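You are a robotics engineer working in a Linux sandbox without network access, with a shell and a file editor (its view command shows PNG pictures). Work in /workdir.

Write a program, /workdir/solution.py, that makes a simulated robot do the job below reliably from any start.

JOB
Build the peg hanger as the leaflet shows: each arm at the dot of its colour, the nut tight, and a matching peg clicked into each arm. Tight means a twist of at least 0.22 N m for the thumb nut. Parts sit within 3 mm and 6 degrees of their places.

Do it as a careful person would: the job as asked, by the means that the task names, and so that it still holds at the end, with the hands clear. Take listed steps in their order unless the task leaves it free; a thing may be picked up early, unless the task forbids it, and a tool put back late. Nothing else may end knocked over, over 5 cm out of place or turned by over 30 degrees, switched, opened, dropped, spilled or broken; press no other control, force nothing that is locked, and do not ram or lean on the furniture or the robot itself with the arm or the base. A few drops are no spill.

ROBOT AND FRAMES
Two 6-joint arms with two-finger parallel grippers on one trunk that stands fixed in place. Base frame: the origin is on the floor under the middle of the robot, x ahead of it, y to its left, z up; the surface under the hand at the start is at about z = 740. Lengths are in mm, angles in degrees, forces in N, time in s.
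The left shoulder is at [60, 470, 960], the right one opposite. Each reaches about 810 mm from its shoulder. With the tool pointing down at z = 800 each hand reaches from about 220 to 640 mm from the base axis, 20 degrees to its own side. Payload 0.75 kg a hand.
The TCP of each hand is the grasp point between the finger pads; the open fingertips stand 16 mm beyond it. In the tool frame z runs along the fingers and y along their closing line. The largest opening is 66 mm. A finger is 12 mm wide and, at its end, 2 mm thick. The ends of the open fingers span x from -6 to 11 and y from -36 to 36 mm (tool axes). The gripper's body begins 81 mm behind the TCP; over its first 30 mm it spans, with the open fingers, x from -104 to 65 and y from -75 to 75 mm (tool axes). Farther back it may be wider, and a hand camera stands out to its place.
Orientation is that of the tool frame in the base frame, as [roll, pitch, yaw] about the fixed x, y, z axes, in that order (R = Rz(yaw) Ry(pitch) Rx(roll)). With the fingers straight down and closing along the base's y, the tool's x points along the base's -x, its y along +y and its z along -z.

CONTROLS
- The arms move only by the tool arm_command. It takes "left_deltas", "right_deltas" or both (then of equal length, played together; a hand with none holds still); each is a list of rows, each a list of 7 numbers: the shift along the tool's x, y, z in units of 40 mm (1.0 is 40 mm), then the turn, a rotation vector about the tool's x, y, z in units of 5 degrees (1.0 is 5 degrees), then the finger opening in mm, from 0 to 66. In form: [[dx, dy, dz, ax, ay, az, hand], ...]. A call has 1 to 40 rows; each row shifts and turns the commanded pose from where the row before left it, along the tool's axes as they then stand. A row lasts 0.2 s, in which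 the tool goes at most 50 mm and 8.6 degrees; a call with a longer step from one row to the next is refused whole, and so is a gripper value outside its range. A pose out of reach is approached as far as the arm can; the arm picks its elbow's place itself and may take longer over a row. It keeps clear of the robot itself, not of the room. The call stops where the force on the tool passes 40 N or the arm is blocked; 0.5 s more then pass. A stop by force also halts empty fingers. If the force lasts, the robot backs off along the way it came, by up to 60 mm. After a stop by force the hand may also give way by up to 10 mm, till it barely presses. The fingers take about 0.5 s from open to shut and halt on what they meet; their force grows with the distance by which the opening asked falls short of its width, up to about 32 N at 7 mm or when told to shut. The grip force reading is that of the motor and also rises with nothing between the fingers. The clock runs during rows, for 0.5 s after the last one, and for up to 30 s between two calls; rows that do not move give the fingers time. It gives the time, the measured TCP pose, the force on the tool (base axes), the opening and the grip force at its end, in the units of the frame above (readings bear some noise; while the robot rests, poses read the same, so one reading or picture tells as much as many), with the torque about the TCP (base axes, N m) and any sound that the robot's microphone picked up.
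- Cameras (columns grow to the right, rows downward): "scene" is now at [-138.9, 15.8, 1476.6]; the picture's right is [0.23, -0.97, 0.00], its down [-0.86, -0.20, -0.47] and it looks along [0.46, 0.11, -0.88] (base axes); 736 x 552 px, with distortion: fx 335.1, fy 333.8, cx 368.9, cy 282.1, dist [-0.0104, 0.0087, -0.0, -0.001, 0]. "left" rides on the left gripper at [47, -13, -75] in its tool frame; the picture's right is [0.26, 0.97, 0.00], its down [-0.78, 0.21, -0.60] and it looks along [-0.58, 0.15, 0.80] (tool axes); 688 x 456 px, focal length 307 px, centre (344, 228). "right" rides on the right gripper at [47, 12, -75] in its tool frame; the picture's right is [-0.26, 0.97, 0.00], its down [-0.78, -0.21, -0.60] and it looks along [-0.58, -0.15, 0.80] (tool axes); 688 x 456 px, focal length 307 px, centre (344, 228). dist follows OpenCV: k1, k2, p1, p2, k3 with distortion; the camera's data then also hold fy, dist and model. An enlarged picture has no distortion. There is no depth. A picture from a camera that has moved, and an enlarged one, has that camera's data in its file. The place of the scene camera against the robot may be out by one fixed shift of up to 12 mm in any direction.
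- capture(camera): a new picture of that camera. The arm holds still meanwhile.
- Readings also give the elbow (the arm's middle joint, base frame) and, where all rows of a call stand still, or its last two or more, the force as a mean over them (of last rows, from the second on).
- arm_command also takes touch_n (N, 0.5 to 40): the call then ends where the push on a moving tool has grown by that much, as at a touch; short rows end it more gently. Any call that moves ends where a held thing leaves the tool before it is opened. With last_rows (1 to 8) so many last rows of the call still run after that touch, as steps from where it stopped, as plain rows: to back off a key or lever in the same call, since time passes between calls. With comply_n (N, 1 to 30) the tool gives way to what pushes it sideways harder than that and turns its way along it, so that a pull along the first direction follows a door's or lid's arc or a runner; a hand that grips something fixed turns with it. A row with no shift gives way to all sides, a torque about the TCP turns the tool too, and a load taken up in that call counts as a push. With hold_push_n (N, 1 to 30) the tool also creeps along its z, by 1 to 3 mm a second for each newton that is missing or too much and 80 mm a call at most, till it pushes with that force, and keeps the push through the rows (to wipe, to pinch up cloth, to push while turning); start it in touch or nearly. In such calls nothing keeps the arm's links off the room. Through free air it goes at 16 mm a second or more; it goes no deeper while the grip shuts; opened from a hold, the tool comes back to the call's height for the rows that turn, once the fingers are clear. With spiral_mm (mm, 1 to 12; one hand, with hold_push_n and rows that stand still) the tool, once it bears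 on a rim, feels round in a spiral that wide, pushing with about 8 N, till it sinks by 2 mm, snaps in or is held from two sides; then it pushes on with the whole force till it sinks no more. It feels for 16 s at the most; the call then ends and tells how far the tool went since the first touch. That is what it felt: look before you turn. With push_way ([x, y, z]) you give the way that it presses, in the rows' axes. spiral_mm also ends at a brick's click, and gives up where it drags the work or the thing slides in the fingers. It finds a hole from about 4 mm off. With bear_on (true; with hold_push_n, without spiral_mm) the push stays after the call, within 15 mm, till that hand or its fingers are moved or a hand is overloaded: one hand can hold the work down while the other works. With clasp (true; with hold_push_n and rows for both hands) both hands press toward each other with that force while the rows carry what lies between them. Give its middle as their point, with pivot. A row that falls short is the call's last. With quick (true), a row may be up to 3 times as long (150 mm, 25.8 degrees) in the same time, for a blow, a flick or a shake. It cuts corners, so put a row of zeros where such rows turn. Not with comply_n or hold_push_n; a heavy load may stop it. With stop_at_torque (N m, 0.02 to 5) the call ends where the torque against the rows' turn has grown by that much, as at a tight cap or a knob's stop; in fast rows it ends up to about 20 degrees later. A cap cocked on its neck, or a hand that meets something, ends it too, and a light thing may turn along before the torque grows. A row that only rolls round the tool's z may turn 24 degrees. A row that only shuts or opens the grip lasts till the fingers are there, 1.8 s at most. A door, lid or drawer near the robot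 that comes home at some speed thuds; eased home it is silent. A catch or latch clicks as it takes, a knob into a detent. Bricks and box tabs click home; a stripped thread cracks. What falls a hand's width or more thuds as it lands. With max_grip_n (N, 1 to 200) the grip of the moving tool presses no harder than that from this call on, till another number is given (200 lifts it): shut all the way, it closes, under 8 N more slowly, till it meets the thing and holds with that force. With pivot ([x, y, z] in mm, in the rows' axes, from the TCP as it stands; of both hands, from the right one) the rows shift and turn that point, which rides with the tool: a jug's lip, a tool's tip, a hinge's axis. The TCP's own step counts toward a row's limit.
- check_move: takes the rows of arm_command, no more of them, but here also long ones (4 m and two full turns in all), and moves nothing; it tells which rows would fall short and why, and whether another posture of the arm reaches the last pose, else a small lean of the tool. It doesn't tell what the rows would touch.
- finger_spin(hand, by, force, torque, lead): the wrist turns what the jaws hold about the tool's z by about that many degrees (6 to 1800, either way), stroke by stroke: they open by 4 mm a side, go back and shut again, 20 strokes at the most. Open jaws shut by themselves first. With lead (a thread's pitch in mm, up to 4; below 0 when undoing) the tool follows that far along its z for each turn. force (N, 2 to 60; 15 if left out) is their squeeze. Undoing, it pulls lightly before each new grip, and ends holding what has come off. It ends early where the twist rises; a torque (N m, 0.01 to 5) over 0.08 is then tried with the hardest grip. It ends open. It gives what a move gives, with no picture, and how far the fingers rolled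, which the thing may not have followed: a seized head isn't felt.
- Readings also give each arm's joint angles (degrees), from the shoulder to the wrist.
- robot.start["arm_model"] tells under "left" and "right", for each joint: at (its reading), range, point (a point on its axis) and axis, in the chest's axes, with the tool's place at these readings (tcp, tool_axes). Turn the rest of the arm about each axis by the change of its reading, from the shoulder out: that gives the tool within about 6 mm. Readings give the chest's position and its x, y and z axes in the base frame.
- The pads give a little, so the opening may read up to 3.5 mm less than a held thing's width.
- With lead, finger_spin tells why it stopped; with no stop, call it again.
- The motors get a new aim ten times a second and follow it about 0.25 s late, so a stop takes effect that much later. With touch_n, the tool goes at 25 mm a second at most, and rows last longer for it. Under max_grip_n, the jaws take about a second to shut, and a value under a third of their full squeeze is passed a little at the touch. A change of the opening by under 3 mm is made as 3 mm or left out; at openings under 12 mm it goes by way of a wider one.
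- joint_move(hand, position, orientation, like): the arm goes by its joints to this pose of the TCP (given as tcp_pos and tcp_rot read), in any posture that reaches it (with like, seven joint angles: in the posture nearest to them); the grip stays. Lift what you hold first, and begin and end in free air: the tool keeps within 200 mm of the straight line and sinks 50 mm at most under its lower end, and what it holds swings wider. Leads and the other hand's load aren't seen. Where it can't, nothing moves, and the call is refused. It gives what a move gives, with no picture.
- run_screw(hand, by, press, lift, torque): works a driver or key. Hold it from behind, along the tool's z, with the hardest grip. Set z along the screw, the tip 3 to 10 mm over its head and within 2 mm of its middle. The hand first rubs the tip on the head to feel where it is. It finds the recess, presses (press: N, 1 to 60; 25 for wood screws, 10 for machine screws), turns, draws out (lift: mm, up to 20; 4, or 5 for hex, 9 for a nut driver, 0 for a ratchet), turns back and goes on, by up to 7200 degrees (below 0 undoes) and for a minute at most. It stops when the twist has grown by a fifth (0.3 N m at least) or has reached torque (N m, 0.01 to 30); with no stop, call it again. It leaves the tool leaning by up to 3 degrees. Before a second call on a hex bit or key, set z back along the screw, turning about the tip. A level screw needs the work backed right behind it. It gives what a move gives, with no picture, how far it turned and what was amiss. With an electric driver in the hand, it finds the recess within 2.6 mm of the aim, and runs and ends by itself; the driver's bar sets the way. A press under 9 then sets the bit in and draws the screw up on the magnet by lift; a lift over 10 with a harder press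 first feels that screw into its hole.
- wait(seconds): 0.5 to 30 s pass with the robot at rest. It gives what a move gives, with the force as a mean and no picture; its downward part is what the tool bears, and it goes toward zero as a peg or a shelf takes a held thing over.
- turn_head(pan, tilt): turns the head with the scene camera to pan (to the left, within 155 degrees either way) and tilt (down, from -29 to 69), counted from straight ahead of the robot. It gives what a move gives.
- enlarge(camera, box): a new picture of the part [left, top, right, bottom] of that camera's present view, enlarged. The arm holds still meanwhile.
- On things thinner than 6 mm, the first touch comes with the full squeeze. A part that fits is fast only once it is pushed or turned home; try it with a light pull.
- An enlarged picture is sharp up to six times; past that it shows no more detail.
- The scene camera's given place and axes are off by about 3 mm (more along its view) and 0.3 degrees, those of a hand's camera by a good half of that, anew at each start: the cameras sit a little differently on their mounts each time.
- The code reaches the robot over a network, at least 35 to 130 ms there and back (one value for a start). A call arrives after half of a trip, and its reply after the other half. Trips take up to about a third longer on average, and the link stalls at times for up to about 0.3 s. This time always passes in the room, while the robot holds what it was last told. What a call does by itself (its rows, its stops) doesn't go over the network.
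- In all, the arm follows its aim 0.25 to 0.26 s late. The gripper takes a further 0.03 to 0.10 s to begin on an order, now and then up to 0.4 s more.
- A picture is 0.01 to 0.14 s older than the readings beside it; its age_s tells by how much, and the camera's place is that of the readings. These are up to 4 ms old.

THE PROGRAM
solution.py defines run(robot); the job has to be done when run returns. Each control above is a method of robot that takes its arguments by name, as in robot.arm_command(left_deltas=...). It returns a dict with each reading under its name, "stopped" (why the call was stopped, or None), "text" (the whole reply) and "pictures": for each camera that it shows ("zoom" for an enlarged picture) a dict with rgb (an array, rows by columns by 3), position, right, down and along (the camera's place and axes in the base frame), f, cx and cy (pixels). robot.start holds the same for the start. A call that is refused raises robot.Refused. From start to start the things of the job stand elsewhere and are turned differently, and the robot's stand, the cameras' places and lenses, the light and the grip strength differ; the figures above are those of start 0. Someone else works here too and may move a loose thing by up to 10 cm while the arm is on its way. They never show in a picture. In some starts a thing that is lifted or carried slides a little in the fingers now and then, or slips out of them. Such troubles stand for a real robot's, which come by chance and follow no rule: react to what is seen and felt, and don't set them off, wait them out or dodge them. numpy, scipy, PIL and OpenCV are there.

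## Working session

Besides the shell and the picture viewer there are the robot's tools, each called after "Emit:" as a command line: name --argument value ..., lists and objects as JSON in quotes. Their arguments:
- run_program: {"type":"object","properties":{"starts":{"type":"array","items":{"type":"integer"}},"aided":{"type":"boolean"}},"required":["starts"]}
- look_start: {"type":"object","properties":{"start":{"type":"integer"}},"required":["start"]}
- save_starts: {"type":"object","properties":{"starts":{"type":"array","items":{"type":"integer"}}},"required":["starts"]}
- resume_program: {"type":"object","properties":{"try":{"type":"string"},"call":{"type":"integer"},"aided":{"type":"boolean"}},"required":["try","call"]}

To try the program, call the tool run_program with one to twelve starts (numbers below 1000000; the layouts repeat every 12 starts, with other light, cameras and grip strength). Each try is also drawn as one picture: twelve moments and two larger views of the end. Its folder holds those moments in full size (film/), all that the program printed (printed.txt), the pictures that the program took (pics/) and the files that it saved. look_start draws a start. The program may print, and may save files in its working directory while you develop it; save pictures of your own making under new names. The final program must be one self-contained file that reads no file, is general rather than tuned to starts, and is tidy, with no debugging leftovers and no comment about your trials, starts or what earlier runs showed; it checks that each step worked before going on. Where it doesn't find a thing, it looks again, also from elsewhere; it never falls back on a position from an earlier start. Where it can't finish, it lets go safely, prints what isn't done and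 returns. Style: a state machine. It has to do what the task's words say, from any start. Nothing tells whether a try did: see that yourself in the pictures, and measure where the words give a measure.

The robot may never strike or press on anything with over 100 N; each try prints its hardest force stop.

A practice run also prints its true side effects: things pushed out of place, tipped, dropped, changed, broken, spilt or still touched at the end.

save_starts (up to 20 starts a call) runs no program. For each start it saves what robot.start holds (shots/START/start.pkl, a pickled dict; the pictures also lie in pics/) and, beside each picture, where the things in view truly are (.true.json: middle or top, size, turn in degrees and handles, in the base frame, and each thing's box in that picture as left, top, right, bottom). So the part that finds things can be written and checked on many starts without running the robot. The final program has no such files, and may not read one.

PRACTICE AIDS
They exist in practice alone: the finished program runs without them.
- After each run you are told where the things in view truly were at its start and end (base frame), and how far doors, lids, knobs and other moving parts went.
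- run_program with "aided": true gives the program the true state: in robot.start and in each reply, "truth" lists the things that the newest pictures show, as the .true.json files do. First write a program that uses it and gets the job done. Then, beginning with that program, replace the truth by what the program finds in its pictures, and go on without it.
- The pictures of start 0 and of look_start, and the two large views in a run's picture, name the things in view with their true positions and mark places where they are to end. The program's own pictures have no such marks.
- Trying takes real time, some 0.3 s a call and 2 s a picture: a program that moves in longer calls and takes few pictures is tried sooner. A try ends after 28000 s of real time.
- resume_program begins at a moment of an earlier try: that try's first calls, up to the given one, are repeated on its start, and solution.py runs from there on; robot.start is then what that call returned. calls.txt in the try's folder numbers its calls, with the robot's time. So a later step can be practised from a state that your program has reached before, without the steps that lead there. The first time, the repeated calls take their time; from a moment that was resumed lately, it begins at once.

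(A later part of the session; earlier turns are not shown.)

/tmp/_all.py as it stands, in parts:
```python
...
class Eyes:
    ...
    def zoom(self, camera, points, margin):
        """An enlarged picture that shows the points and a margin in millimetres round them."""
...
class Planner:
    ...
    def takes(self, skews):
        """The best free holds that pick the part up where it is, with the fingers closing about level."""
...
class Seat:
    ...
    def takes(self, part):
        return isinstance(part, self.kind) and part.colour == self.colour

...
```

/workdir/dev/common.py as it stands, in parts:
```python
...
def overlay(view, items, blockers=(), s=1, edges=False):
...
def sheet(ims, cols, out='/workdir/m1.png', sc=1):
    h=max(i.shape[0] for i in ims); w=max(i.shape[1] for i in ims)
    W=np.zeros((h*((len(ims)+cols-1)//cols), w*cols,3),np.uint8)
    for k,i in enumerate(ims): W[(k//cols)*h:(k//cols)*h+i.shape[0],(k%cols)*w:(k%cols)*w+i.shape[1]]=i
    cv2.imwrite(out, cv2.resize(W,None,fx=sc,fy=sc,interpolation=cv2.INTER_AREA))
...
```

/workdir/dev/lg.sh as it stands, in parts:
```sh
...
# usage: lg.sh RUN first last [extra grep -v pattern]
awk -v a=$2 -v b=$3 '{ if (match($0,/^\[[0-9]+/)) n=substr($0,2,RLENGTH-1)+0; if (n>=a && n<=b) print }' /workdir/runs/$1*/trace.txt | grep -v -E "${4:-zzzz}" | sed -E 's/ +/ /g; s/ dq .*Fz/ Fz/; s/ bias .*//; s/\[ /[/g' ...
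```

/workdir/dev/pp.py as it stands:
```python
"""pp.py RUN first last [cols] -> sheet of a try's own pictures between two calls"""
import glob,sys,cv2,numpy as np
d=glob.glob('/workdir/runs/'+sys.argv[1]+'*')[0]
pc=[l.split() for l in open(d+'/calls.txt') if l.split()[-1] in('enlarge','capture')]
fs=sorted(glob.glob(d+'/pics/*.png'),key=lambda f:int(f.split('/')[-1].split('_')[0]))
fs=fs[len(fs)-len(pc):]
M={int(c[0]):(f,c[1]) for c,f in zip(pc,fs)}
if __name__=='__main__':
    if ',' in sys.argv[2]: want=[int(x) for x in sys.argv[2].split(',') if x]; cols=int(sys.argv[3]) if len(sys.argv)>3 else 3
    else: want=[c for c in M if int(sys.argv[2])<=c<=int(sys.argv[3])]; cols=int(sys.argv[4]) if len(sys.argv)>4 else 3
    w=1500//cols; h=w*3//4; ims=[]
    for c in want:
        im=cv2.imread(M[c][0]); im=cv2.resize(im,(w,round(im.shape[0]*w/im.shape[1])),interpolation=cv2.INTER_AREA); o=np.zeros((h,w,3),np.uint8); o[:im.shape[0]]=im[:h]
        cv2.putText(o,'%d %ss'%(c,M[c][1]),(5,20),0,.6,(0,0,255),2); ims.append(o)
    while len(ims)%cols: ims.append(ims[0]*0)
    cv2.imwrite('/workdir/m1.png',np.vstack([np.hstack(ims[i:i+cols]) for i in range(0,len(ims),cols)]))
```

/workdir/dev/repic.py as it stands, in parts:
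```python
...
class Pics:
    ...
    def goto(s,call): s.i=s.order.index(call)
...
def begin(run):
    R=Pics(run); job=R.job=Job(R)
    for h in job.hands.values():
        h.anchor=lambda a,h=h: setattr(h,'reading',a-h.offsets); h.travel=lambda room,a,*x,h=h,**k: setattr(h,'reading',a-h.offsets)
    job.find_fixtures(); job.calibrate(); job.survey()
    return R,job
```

View /workdir/m1.png

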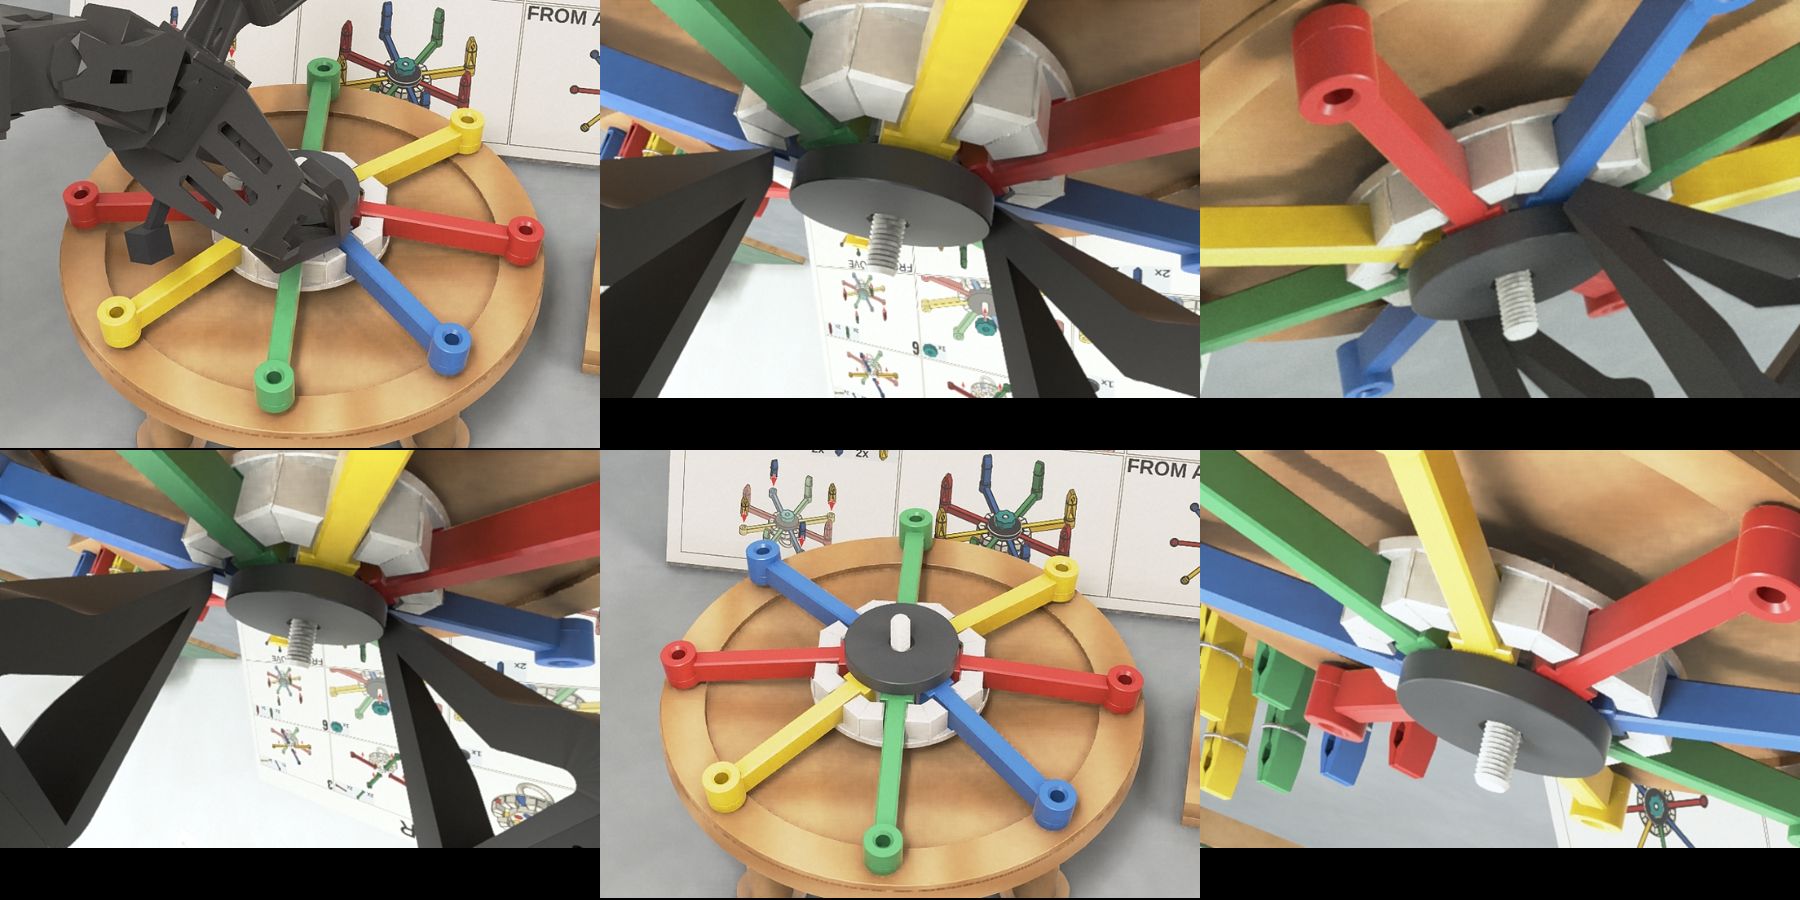

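```bash
cd /workdir && grep -n "^class \|^def " src/10_vision.py src/35_finding.py && sed -n '/^class Evidence/,/^def /p' src/10_vision.py src/35_finding.py; sed -n '/^class Fit/,/^class Evidence/p' src/10_vision.py | head -90; cat dev/replay.py | head -40; python3 dev/pp.py 039_start59 375,376 2; tail -5 runs/039_start59/calls.txt; cat runs/039_start59/printed.txt | cut -c1-100
```

```text
src/10_vision.py:9:def ramp(value, low, high):
src/10_vision.py:13:def colour_map(rgb, colour):
src/10_vision.py:26:class View:
src/10_vision.py:67:def sample(image, pixels):
src/10_vision.py:74:class Solid:
src/10_vision.py:106:def circle(radius, height, centre=(0, 0), count=24):
src/10_vision.py:111:def lathe(profile, centre=(0, 0), count=24):
src/10_vision.py:116:def box(xs, ys, zs, bevel=0.0):
src/10_vision.py:123:def skin(solids, spacing):
src/10_vision.py:134:class Mark:
src/10_vision.py:143:class Shape:
src/10_vision.py:180:def covered(view, points, blockers, depth=1.0):
src/10_vision.py:191:def find_edges(view, pixels, normals, colour, reach):
src/10_vision.py:219:def visible_outlines(view, shape, frame, blockers):
src/10_vision.py:236:class Matches:
src/10_vision.py:267:class Fit:
src/10_vision.py:278:def fit_shape(sights, shape, start, spread, reaches=(3.0, 1.5, 0.8, 0.5)):
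src/10_vision.py:300:def paint(view, items, corner=(0, 0), size=None, zoom=1.0, colour=None):
src/10_vision.py:313:class Evidence:
src/10_vision.py:329:def slide_search(view, shape, frame, reach, blockers=()):
src/35_finding.py:5:def plan_view(view, height, xs, ys, step):
src/35_finding.py:12:def find_stand(view):
src/35_finding.py:22:def find_hub(view):
src/35_finding.py:44:def find_leaflet(view, hub, blockers):
src/35_finding.py:66:def blobs(view, colour, known):
src/35_finding.py:78:def guesses(view, part, pixels, ground):
src/35_finding.py:95:def level_with(view, part, frame, like):
src/35_finding.py:101:def explain(view, candidates, pixels, ground, blockers, favour):
src/35_finding.py:122:def find_parts(view, ground, blockers, known, favour):
class Evidence:
    """How much of a shape's silhouette has its colour in some pictures, leaving out the hands and look-alikes."""

    def __init__(self, sights, shape):
        self.shape, self.layers = shape, []
        for view, blockers in sights:
            size = (view.width // 4, view.height // 4)
            layer = cv2.resize(view.map(shape.colour) - 0.4, size, interpolation=cv2.INTER_AREA)
            unclear = [item for item in blockers if item[0].colour in ("dark", shape.colour)]
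            self.layers.append((view, size, layer * (1 - paint(view, unclear, size=size, zoom=0.25))))

    def __call__(self, frame):
        return sum((paint(view, [(self.shape, frame)], size=size, zoom=0.25) * layer).sum()
                   for view, size, layer in self.layers)


def slide_search(view, shape, frame, reach, blockers=()):
class Fit:
    """A fitted pose, its covariance, and how much of the expected outline agrees with it."""

    def __init__(self, frame, covariance, agreeing=(), expected=0.0):
        self.frame, self.covariance, self.agreeing, self.expected = frame, covariance, agreeing, expected
        self.share, self.count = np.sum(agreeing) / max(expected, 1e-6), len(agreeing)

    def good(self, share=0.6, count=25):
        return self.share >= share and self.count >= count


def fit_shape(sights, shape, start, spread, reaches=(3.0, 1.5, 0.8, 0.5)):
    """Refine a pose until the shape's outlines lie on the edges in some (view, blockers) pairs.

    `spread` is the uncertainty of the starting pose, as six sigmas or a covariance in the shape's axes;
    `reaches` are the search distances of the rounds in millimetres.
    """
    spread = np.asarray(spread, float)
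    stiffness = np.linalg.inv(spread) if spread.ndim == 2 else np.diag(spread ** -2.0)
    frame = start
    for reach in reaches:
        matches = [Matches(view, blockers, shape, frame, reach) for view, blockers in sights]
        useful = [match for match in matches if len(match.points) >= 8]
        expected = sum(match.expected for match in matches)
        if not useful:
            return Fit(start, np.linalg.inv(stiffness), (), expected)
        for narrowing in np.linspace(0, 1, 5):
            squares, pulls = zip(*(match.equations(frame, narrowing) for match in useful))
            information, pull = sum(squares) + stiffness, sum(pulls) + stiffness @ twist(inverse(start) @ frame)
            frame = frame @ untwist(-np.linalg.solve(information, pull))
    return Fit(frame, np.linalg.inv(information), np.concatenate([match.agreeing(frame) for match in useful]), expected)


def paint(view, items, corner=(0, 0), size=None, zoom=1.0, colour=None):
    """A mask of the (shape, pose) pairs in a window of the picture; with a colour, of their marks of that colour."""
    mask = np.zeros((view.height, view.width) if size is None else (size[1], size[0]), np.float32)
    for shape, frame in items:
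        patches = [mark.points for mark in shape.marks if mark.colour == colour] if colour else []
        for points in patches or [solid.corners for solid in shape.solids]:
            points = apply(frame, points)
            if ((points - view.eye) @ view.frame[:3, 2]).max() > 3:
                pixels = np.clip((view.pixels(points) - corner) * zoom, -3e4, 3e4)
                cv2.fillConvexPoly(mask, cv2.convexHull((pixels * 16).round().astype(np.int32)), 1, shift=4)
    return mask


class Evidence:
from common import *
class Done(BaseException): pass
class Replay:
    class Refused(Exception): pass
    def __init__(s,d,stop=None):
        s.C=calls(d); s.start=unpack(s.C[0][2]); s.calls=[0]; s.t=0; s.stop=stop or len(s.C)
    def __getattr__(s,name):
        def call(**kw):
            i=len(s.calls)
            if i>=s.stop: raise Done()
            n,k,rep=s.C[i]; s.calls.append(0)
            if n!=name: print('DIVERGED at',i,n,name); raise Done()
            if isinstance(rep,str): raise s.Refused(rep)
            s.t=rep.get('time_s',s.t); return unpack(rep)
        return call
def load(path):
    ns={'__name__':'solution'}; exec(compile(open(path).read(),path,'exec'),ns); return ns
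403 488.6 s arm_command
404 488.7 s capture
405 491.9 s arm_command
406 492.0 s enlarge
407 492.8 s enlarge
Setback: the teal nut has slipped in the right hand
No teal nut is in sight and within reach.
No teal nut is in sight and within reach.
Not done: teal nut (step 5), green peg (step 6), red peg (step 6), red peg (step 6), green peg (step
```

View /workdir/m1.png

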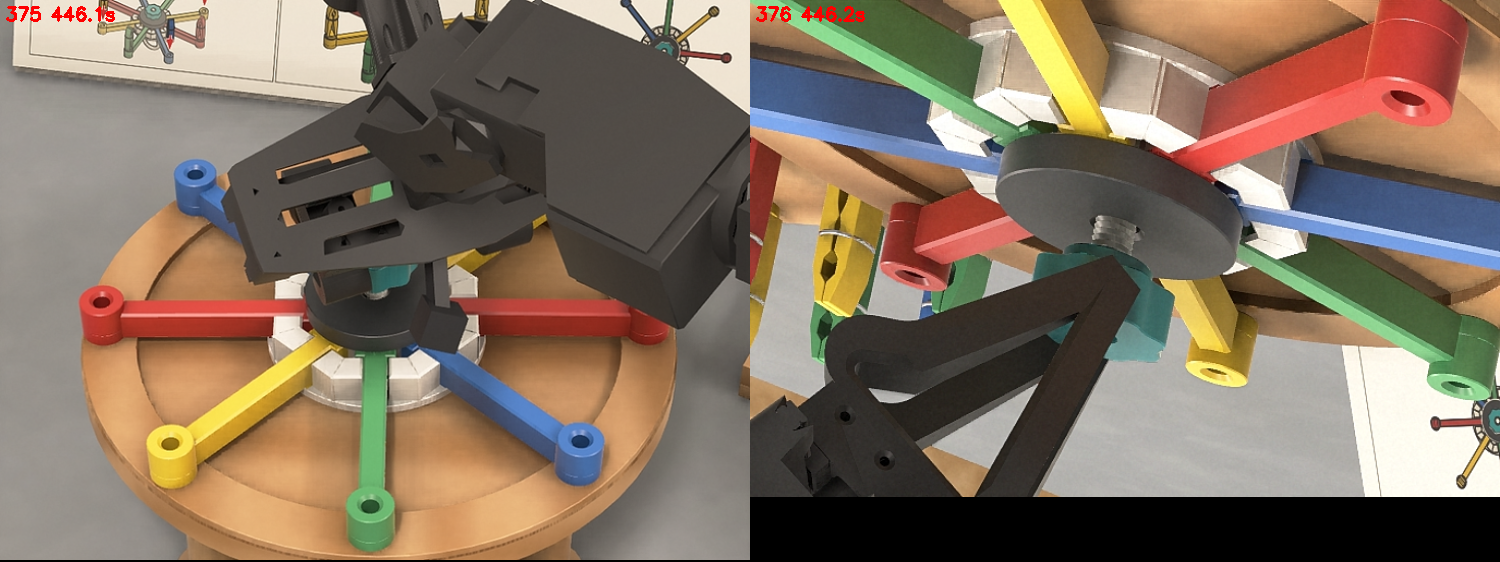

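```bash
cd /workdir && sed -n 355,386p runs/039_start59/calls.txt | awk '{printf "%s:%s:%s ", $1, $2, substr($4,1,3)} END {print ""}'; cp m1.png m2.png; python3 dev/pp.py 039_start59 360 410 4
```

```text
355:420.9:enl 356:426.8:arm 357:426.9:enl 358:428.7:arm 359:429.5:arm 360:430.3:arm 361:431.8:arm 362:436.2:arm 363:436.2:enl 364:436.4:enl 365:437.5:arm 366:438.3:arm 367:438.3:enl 368:438.5:enl 369:439.4:arm 370:440.2:arm 371:441.1:arm 372:441.8:arm 373:442.6:arm 374:446.0:arm 375:446.1:enl 376:446.2:enl 377:448.3:arm 378:449.1:joi 379:451.1:arm 380:452.6:arm 381:453.4:arm 382:454.8:arm 383:455.6:joi 384:459.4:arm 385:460.2:joi 386:460.2:enl 
```

View /workdir/m1.png

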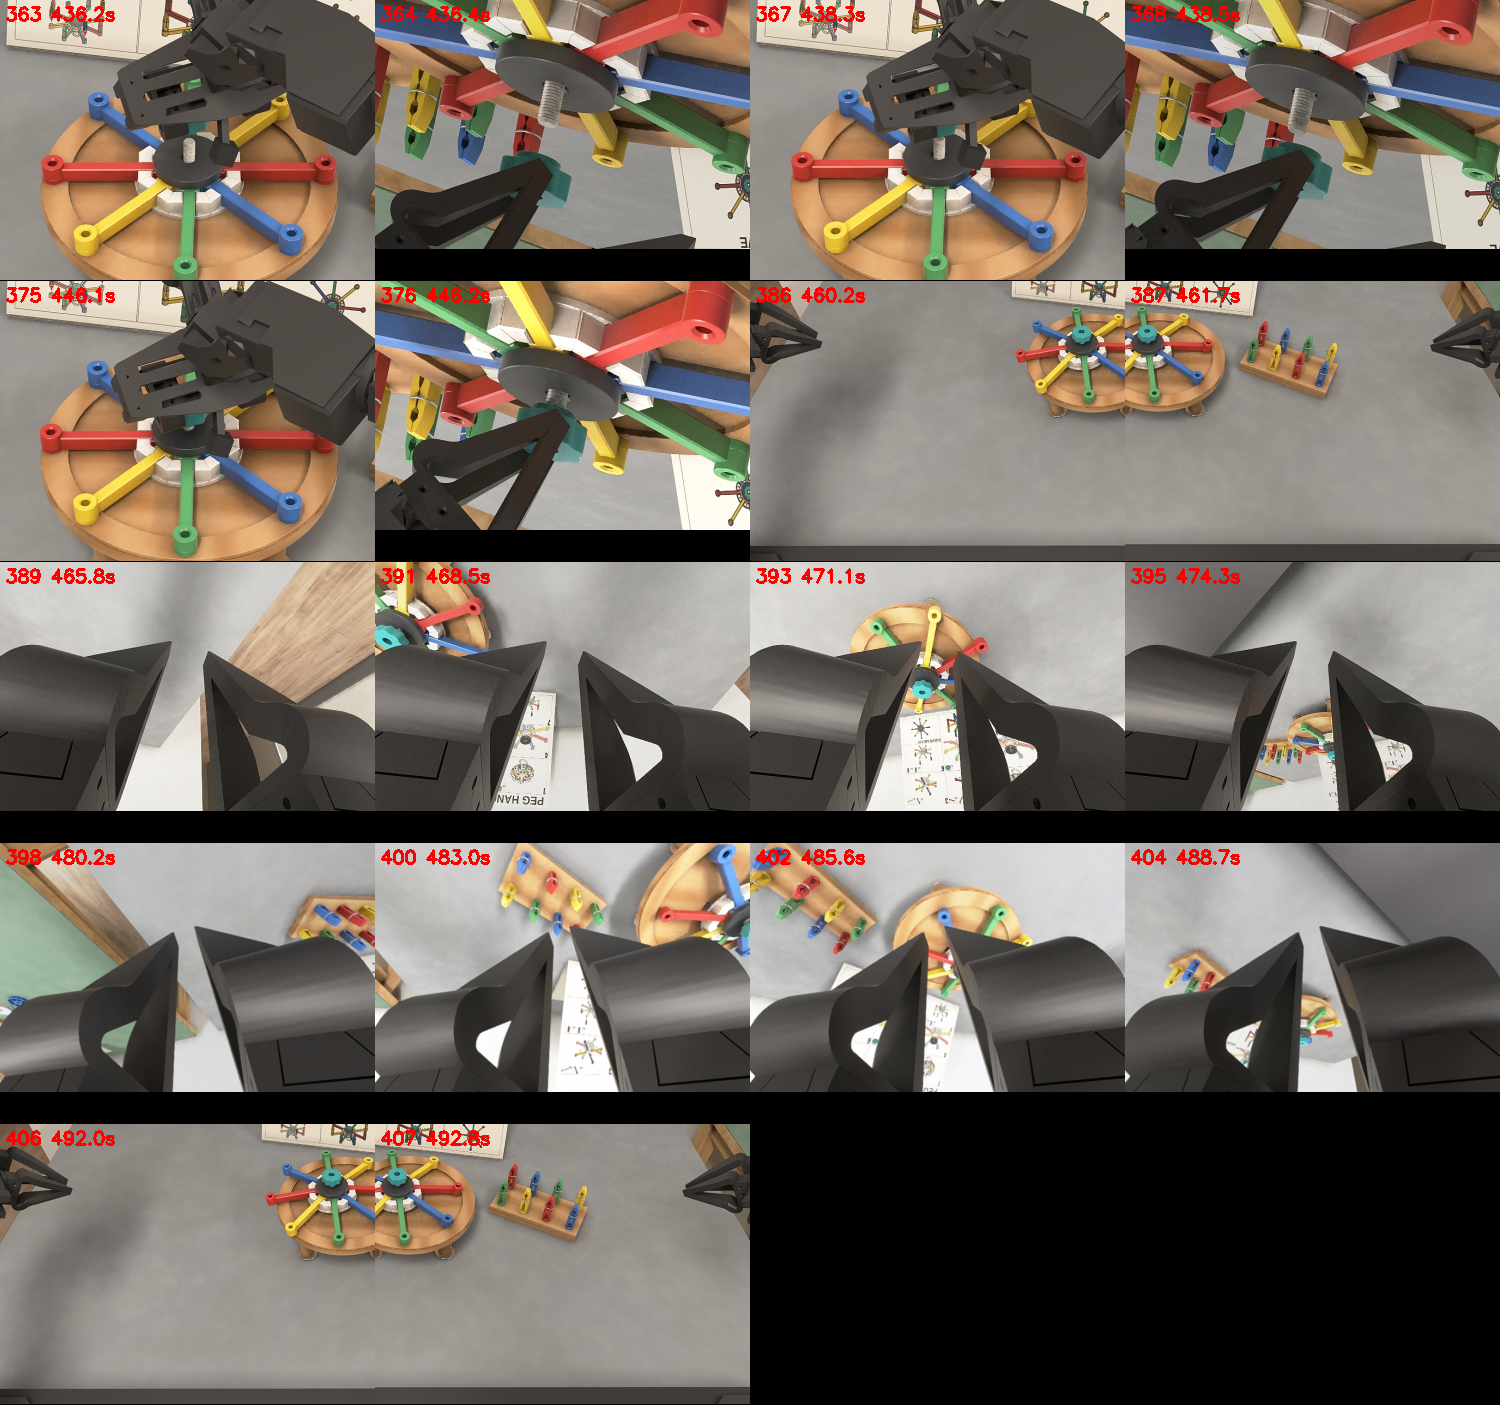

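```bash
cd /workdir/dev && cat > z23.py <<'EOF'
from repic import *
R,job=begin('039_start59'); w=job.world
for s in w.seats:
    if s.kind in (Arm,Disc):
        s.part=next(p for p in w.loose if s.takes(p)); w.loose.remove(s.part); s.part.frame=s.frame; s.done=True
ims=[]
for c,cam in ((367,'scene'),(375,'scene'),(368,'left'),(376,'left')):
    R.goto(c); v=job.eyes.zoom(cam,w.hub.corners,0)
    ims.append(overlay(v,[p.item for p in w.parts if not isinstance(p,(Peg,Nut))]))
sheet(ims,2)
EOF
python3 z23.py
```

```text
(no output)
```

View /workdir/m1.png

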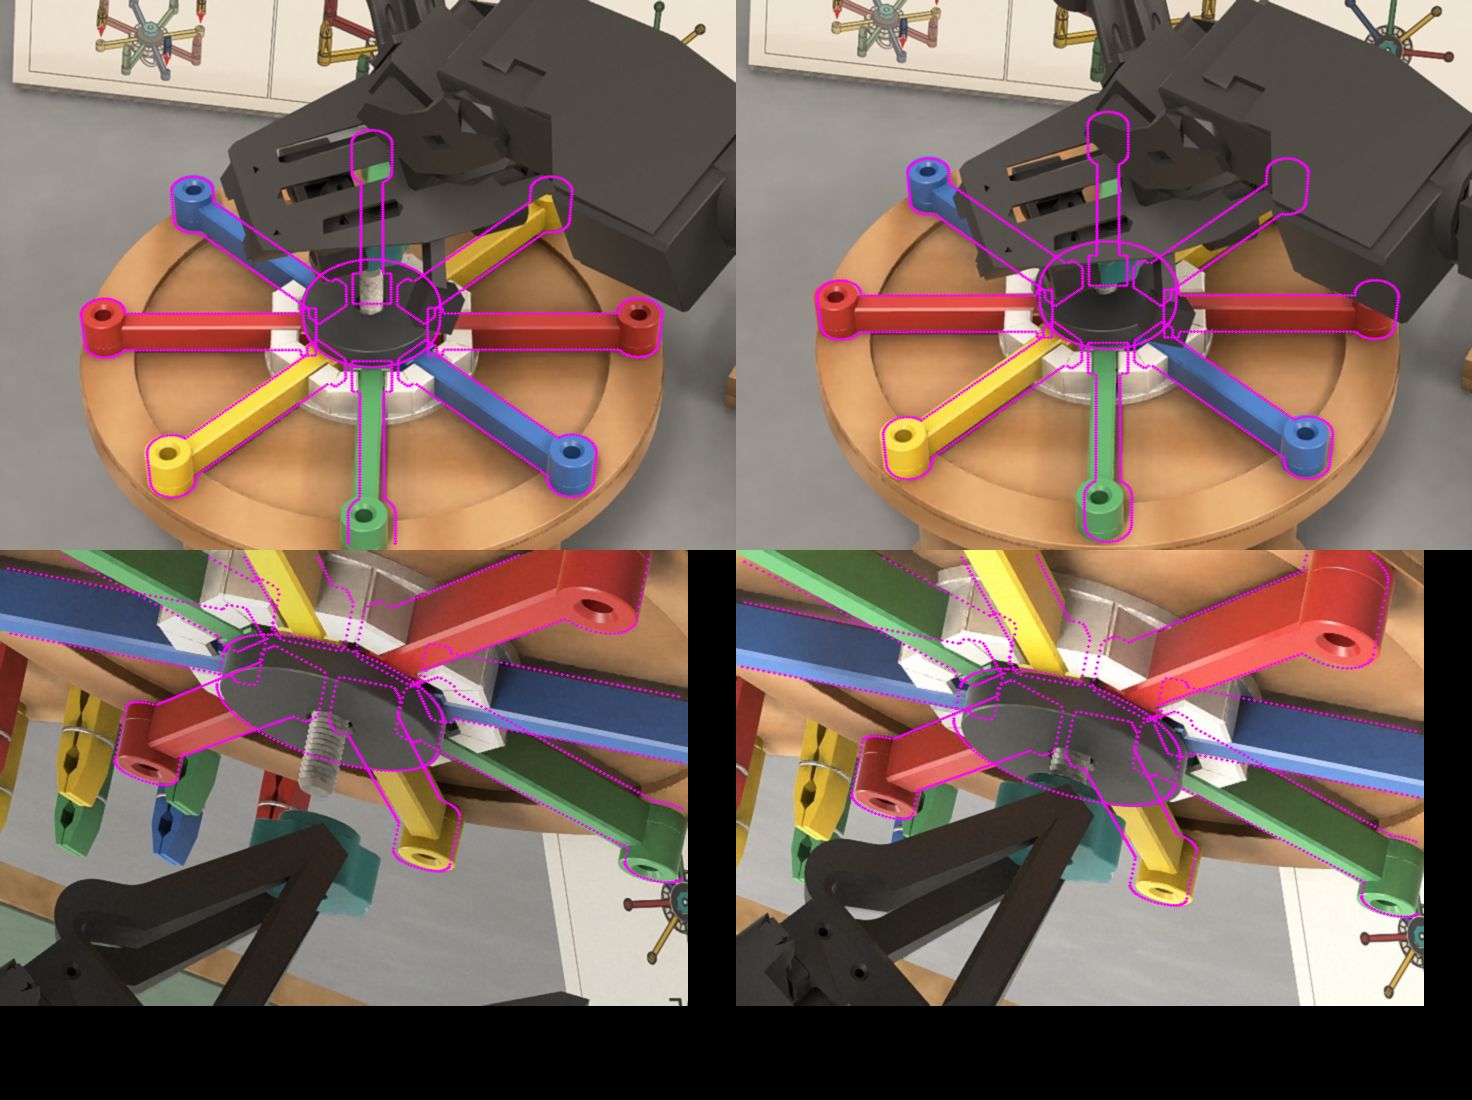

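```bash
cd /workdir && for f in runs/0[23]*/trace.txt; do awk -v f=$f '/== take/{on=($0 ~ /dark disc|teal nut/); name=$6" "$7} /== (choose|recover|screw)/{on=0} on&&/nudge!/&&!low{t=1; split($0,a,/\[/); last=a[3]} on&&/feel/{fe="feel"} on&&t&&/located/{split($0,b,/\[/); loc=b[3]} on&&t&&/follow/&&!low{print f,name,"RETRY",fe,"|",last,"|",loc; t=0; fe=""; loc=""} on&&/== lower/{low=1; print f,name,"ok",fe,"|",last,"|",loc; t=0; fe=""; loc=""} /== take/{low=0}' $f; done | sed -E 's/ +/ /g; s/\] dq//; s/\] turn//; s/runs\///; s/\/trace.txt//' | cut -c1-130
```

```text
020_start0 disc 0 RETRY | 0.45 0.39 2.34 0.15 -0.17 0.01 | 
020_start0 disc 0 ok | 0.65 -0.33 1. -0.02 -0. 0.13 | 0.48 -0.53 24.21 
020_start3 disc 0 ok feel | -0.2 1.39 4.08 0.38 -0.21 0.02 | -1.49 -1.41 0.29 
026_start0 nut 2 ok feel | -0.21 1.79 6.38 0.02 0.09 0.53 | -0.55 1.04 9.46 
031_start25 dark disc ok | -0.4 0.6 1.99 0. 0.01 -0.03 | -0.9 0.36 24.68 
031_start25 teal nut RETRY | 1.94 0.89 2.88 0.26 -0.32 -0.17 | 
031_start25 teal nut ok | -1.42 0.33 -0.73 0.85 1.2 -0.02 | -1.17 0.23 13.02 
031_start34 dark disc ok | 0.97 -0.05 1.96 -0.12 -0.5 -0.31 | 0.72 -0.15 22.7  
031_start34 teal nut ok | -0.52 0.04 0.99 0.04 0.25 0.05 | -0.29 0.18 14.24 
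032_start38 dark disc ok | -0.11 -0.57 1.67 1.14 -1.26 -0.08 | -0.45 -0.43 24.53 
032_start38 teal nut ok feel | 0.26 1.14 6.34 -0.14 0.1 0.16 | -1.38 0.05 10.43 
032_start44 dark disc RETRY feel | 1.57 -0.32 5.15 0.16 -0.34 -0.29 | 
032_start44 dark disc ok feel | 1.89 -0.66 6.83 -0.07 -0.07 0.11 | 1.67 -0.62 -0.39 
032_start44 teal nut ok | -0.86 1.26 -1.53 0.78 1.06 -0.03 | -0.71 1.45 12.3  
032_start46 dark disc ok | 1. -0.73 3.84 -1.01 -1.48 0.51 | 0.92 -0.34 24.52 
032_start46 teal nut ok feel | 0.58 0.96 5.2 0.11 -0.06 -0.02 | -0.13 -0.36 13.01 
032_start47 dark disc RETRY feel | 0.82 -0.2 4.82 -0.34 0.08 -0.12 | 
032_start47 dark disc ok | 0.06 0.27 2.19 0.07 -0.48 0.06 | -0.1 -0.13 22.76 
032_start47 dark disc ok | 0.57 -0.58 2.53 0.28 0.3 -0.03 | 0.4 -0.5 23.75 
032_start47 teal nut ok feel | 0.98 0.89 6.07 -0.15 -0.24 0.34 | -1.2 0.34 9.96 
035_start27 dark disc ok | 1.22 0.41 1.36 0.06 -0.58 0.16 | 1.15 -0.02 22.34 
035_start27 teal nut ok | 0.23 0.37 1.9 -0.58 0.56 0.15 | -0.08 0. 15.74 
035_start28 dark disc ok feel | 0.65 -3.93 6.78 -1.02 -0.13 -0.42 | 
035_start28 teal nut ok feel | 1.48 1.38 4.81 -0.29 0.17 0.13 | -1.93 0.08 10.36 
035_start29 dark disc ok | 0.53 0.12 1.05 -0.05 -0.02 -0.  | 0.5 -0.08 24.22 
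035_start29 teal nut RETRY | 0.56 0.33 0.99 0.16 -0.06 -0.08 | 
035_start29 teal nut ok feel | 1.13 -0.89 6.96 -0.05 0.01 -0.03 | -0.96 0.85 13.76 
035_start30 dark disc ok | 0.22 -0.65 0.43 0.07 -0.12 -0.11 | 0.46 -0.68 22.87 
035_start30 teal nut ok | 0.39 0.88 2.25 1.91 -1.01 0.16 | -0.28 -0.24 15.7  
036_start31 dark disc ok feel | 0.75 -0.88 4.16 0.56 0.49 -0.17 | 
036_start31 teal nut ok | -0.69 0.02 1.83 0.1 -0.4 -0.05 | -0.7 0.13 14.95 
036_start33 dark disc ok | 0.83 0.74 1.2 0.1 -0.1 -0.04 | 0.6 0.58 24.29 
036_start33 teal nut RETRY | -0.08 -0.05 0.95 -0.17 0.33 -0.3  | -1.74 -0.16 16.1  
036_start33 teal nut RETRY | -0.79 0.65 1.4 0.73 -0.33 0.28 | -2.68 0.39 16.58 
036_start33 teal nut ok | -2.02 0.36 -0.9 -0.35 0.37 -0.35 | -1.2 0.66 12.27 
036_start35 dark disc ok | 0.19 -0.43 -0.59 0.8 -0.86 0.75 | 0.07 -0.45 21.68 
036_start35 teal nut ok feel | 1.14 0.75 5.14 0.3 -0.26 -0.12 | -1.2 1.75 9.5  
036_start36 dark disc RETRY | 0.91 1.02 2.11 0.11 -0.07 0.08 | 
036_start36 dark disc ok feel | 1.61 -0.78 4.93 -0.2 -0.22 0.19 | 
036_start36 teal nut ok feel | 0.82 0.64 6.49 -0.13 0.11 0.12 | -0.33 0.32 9.3  
```

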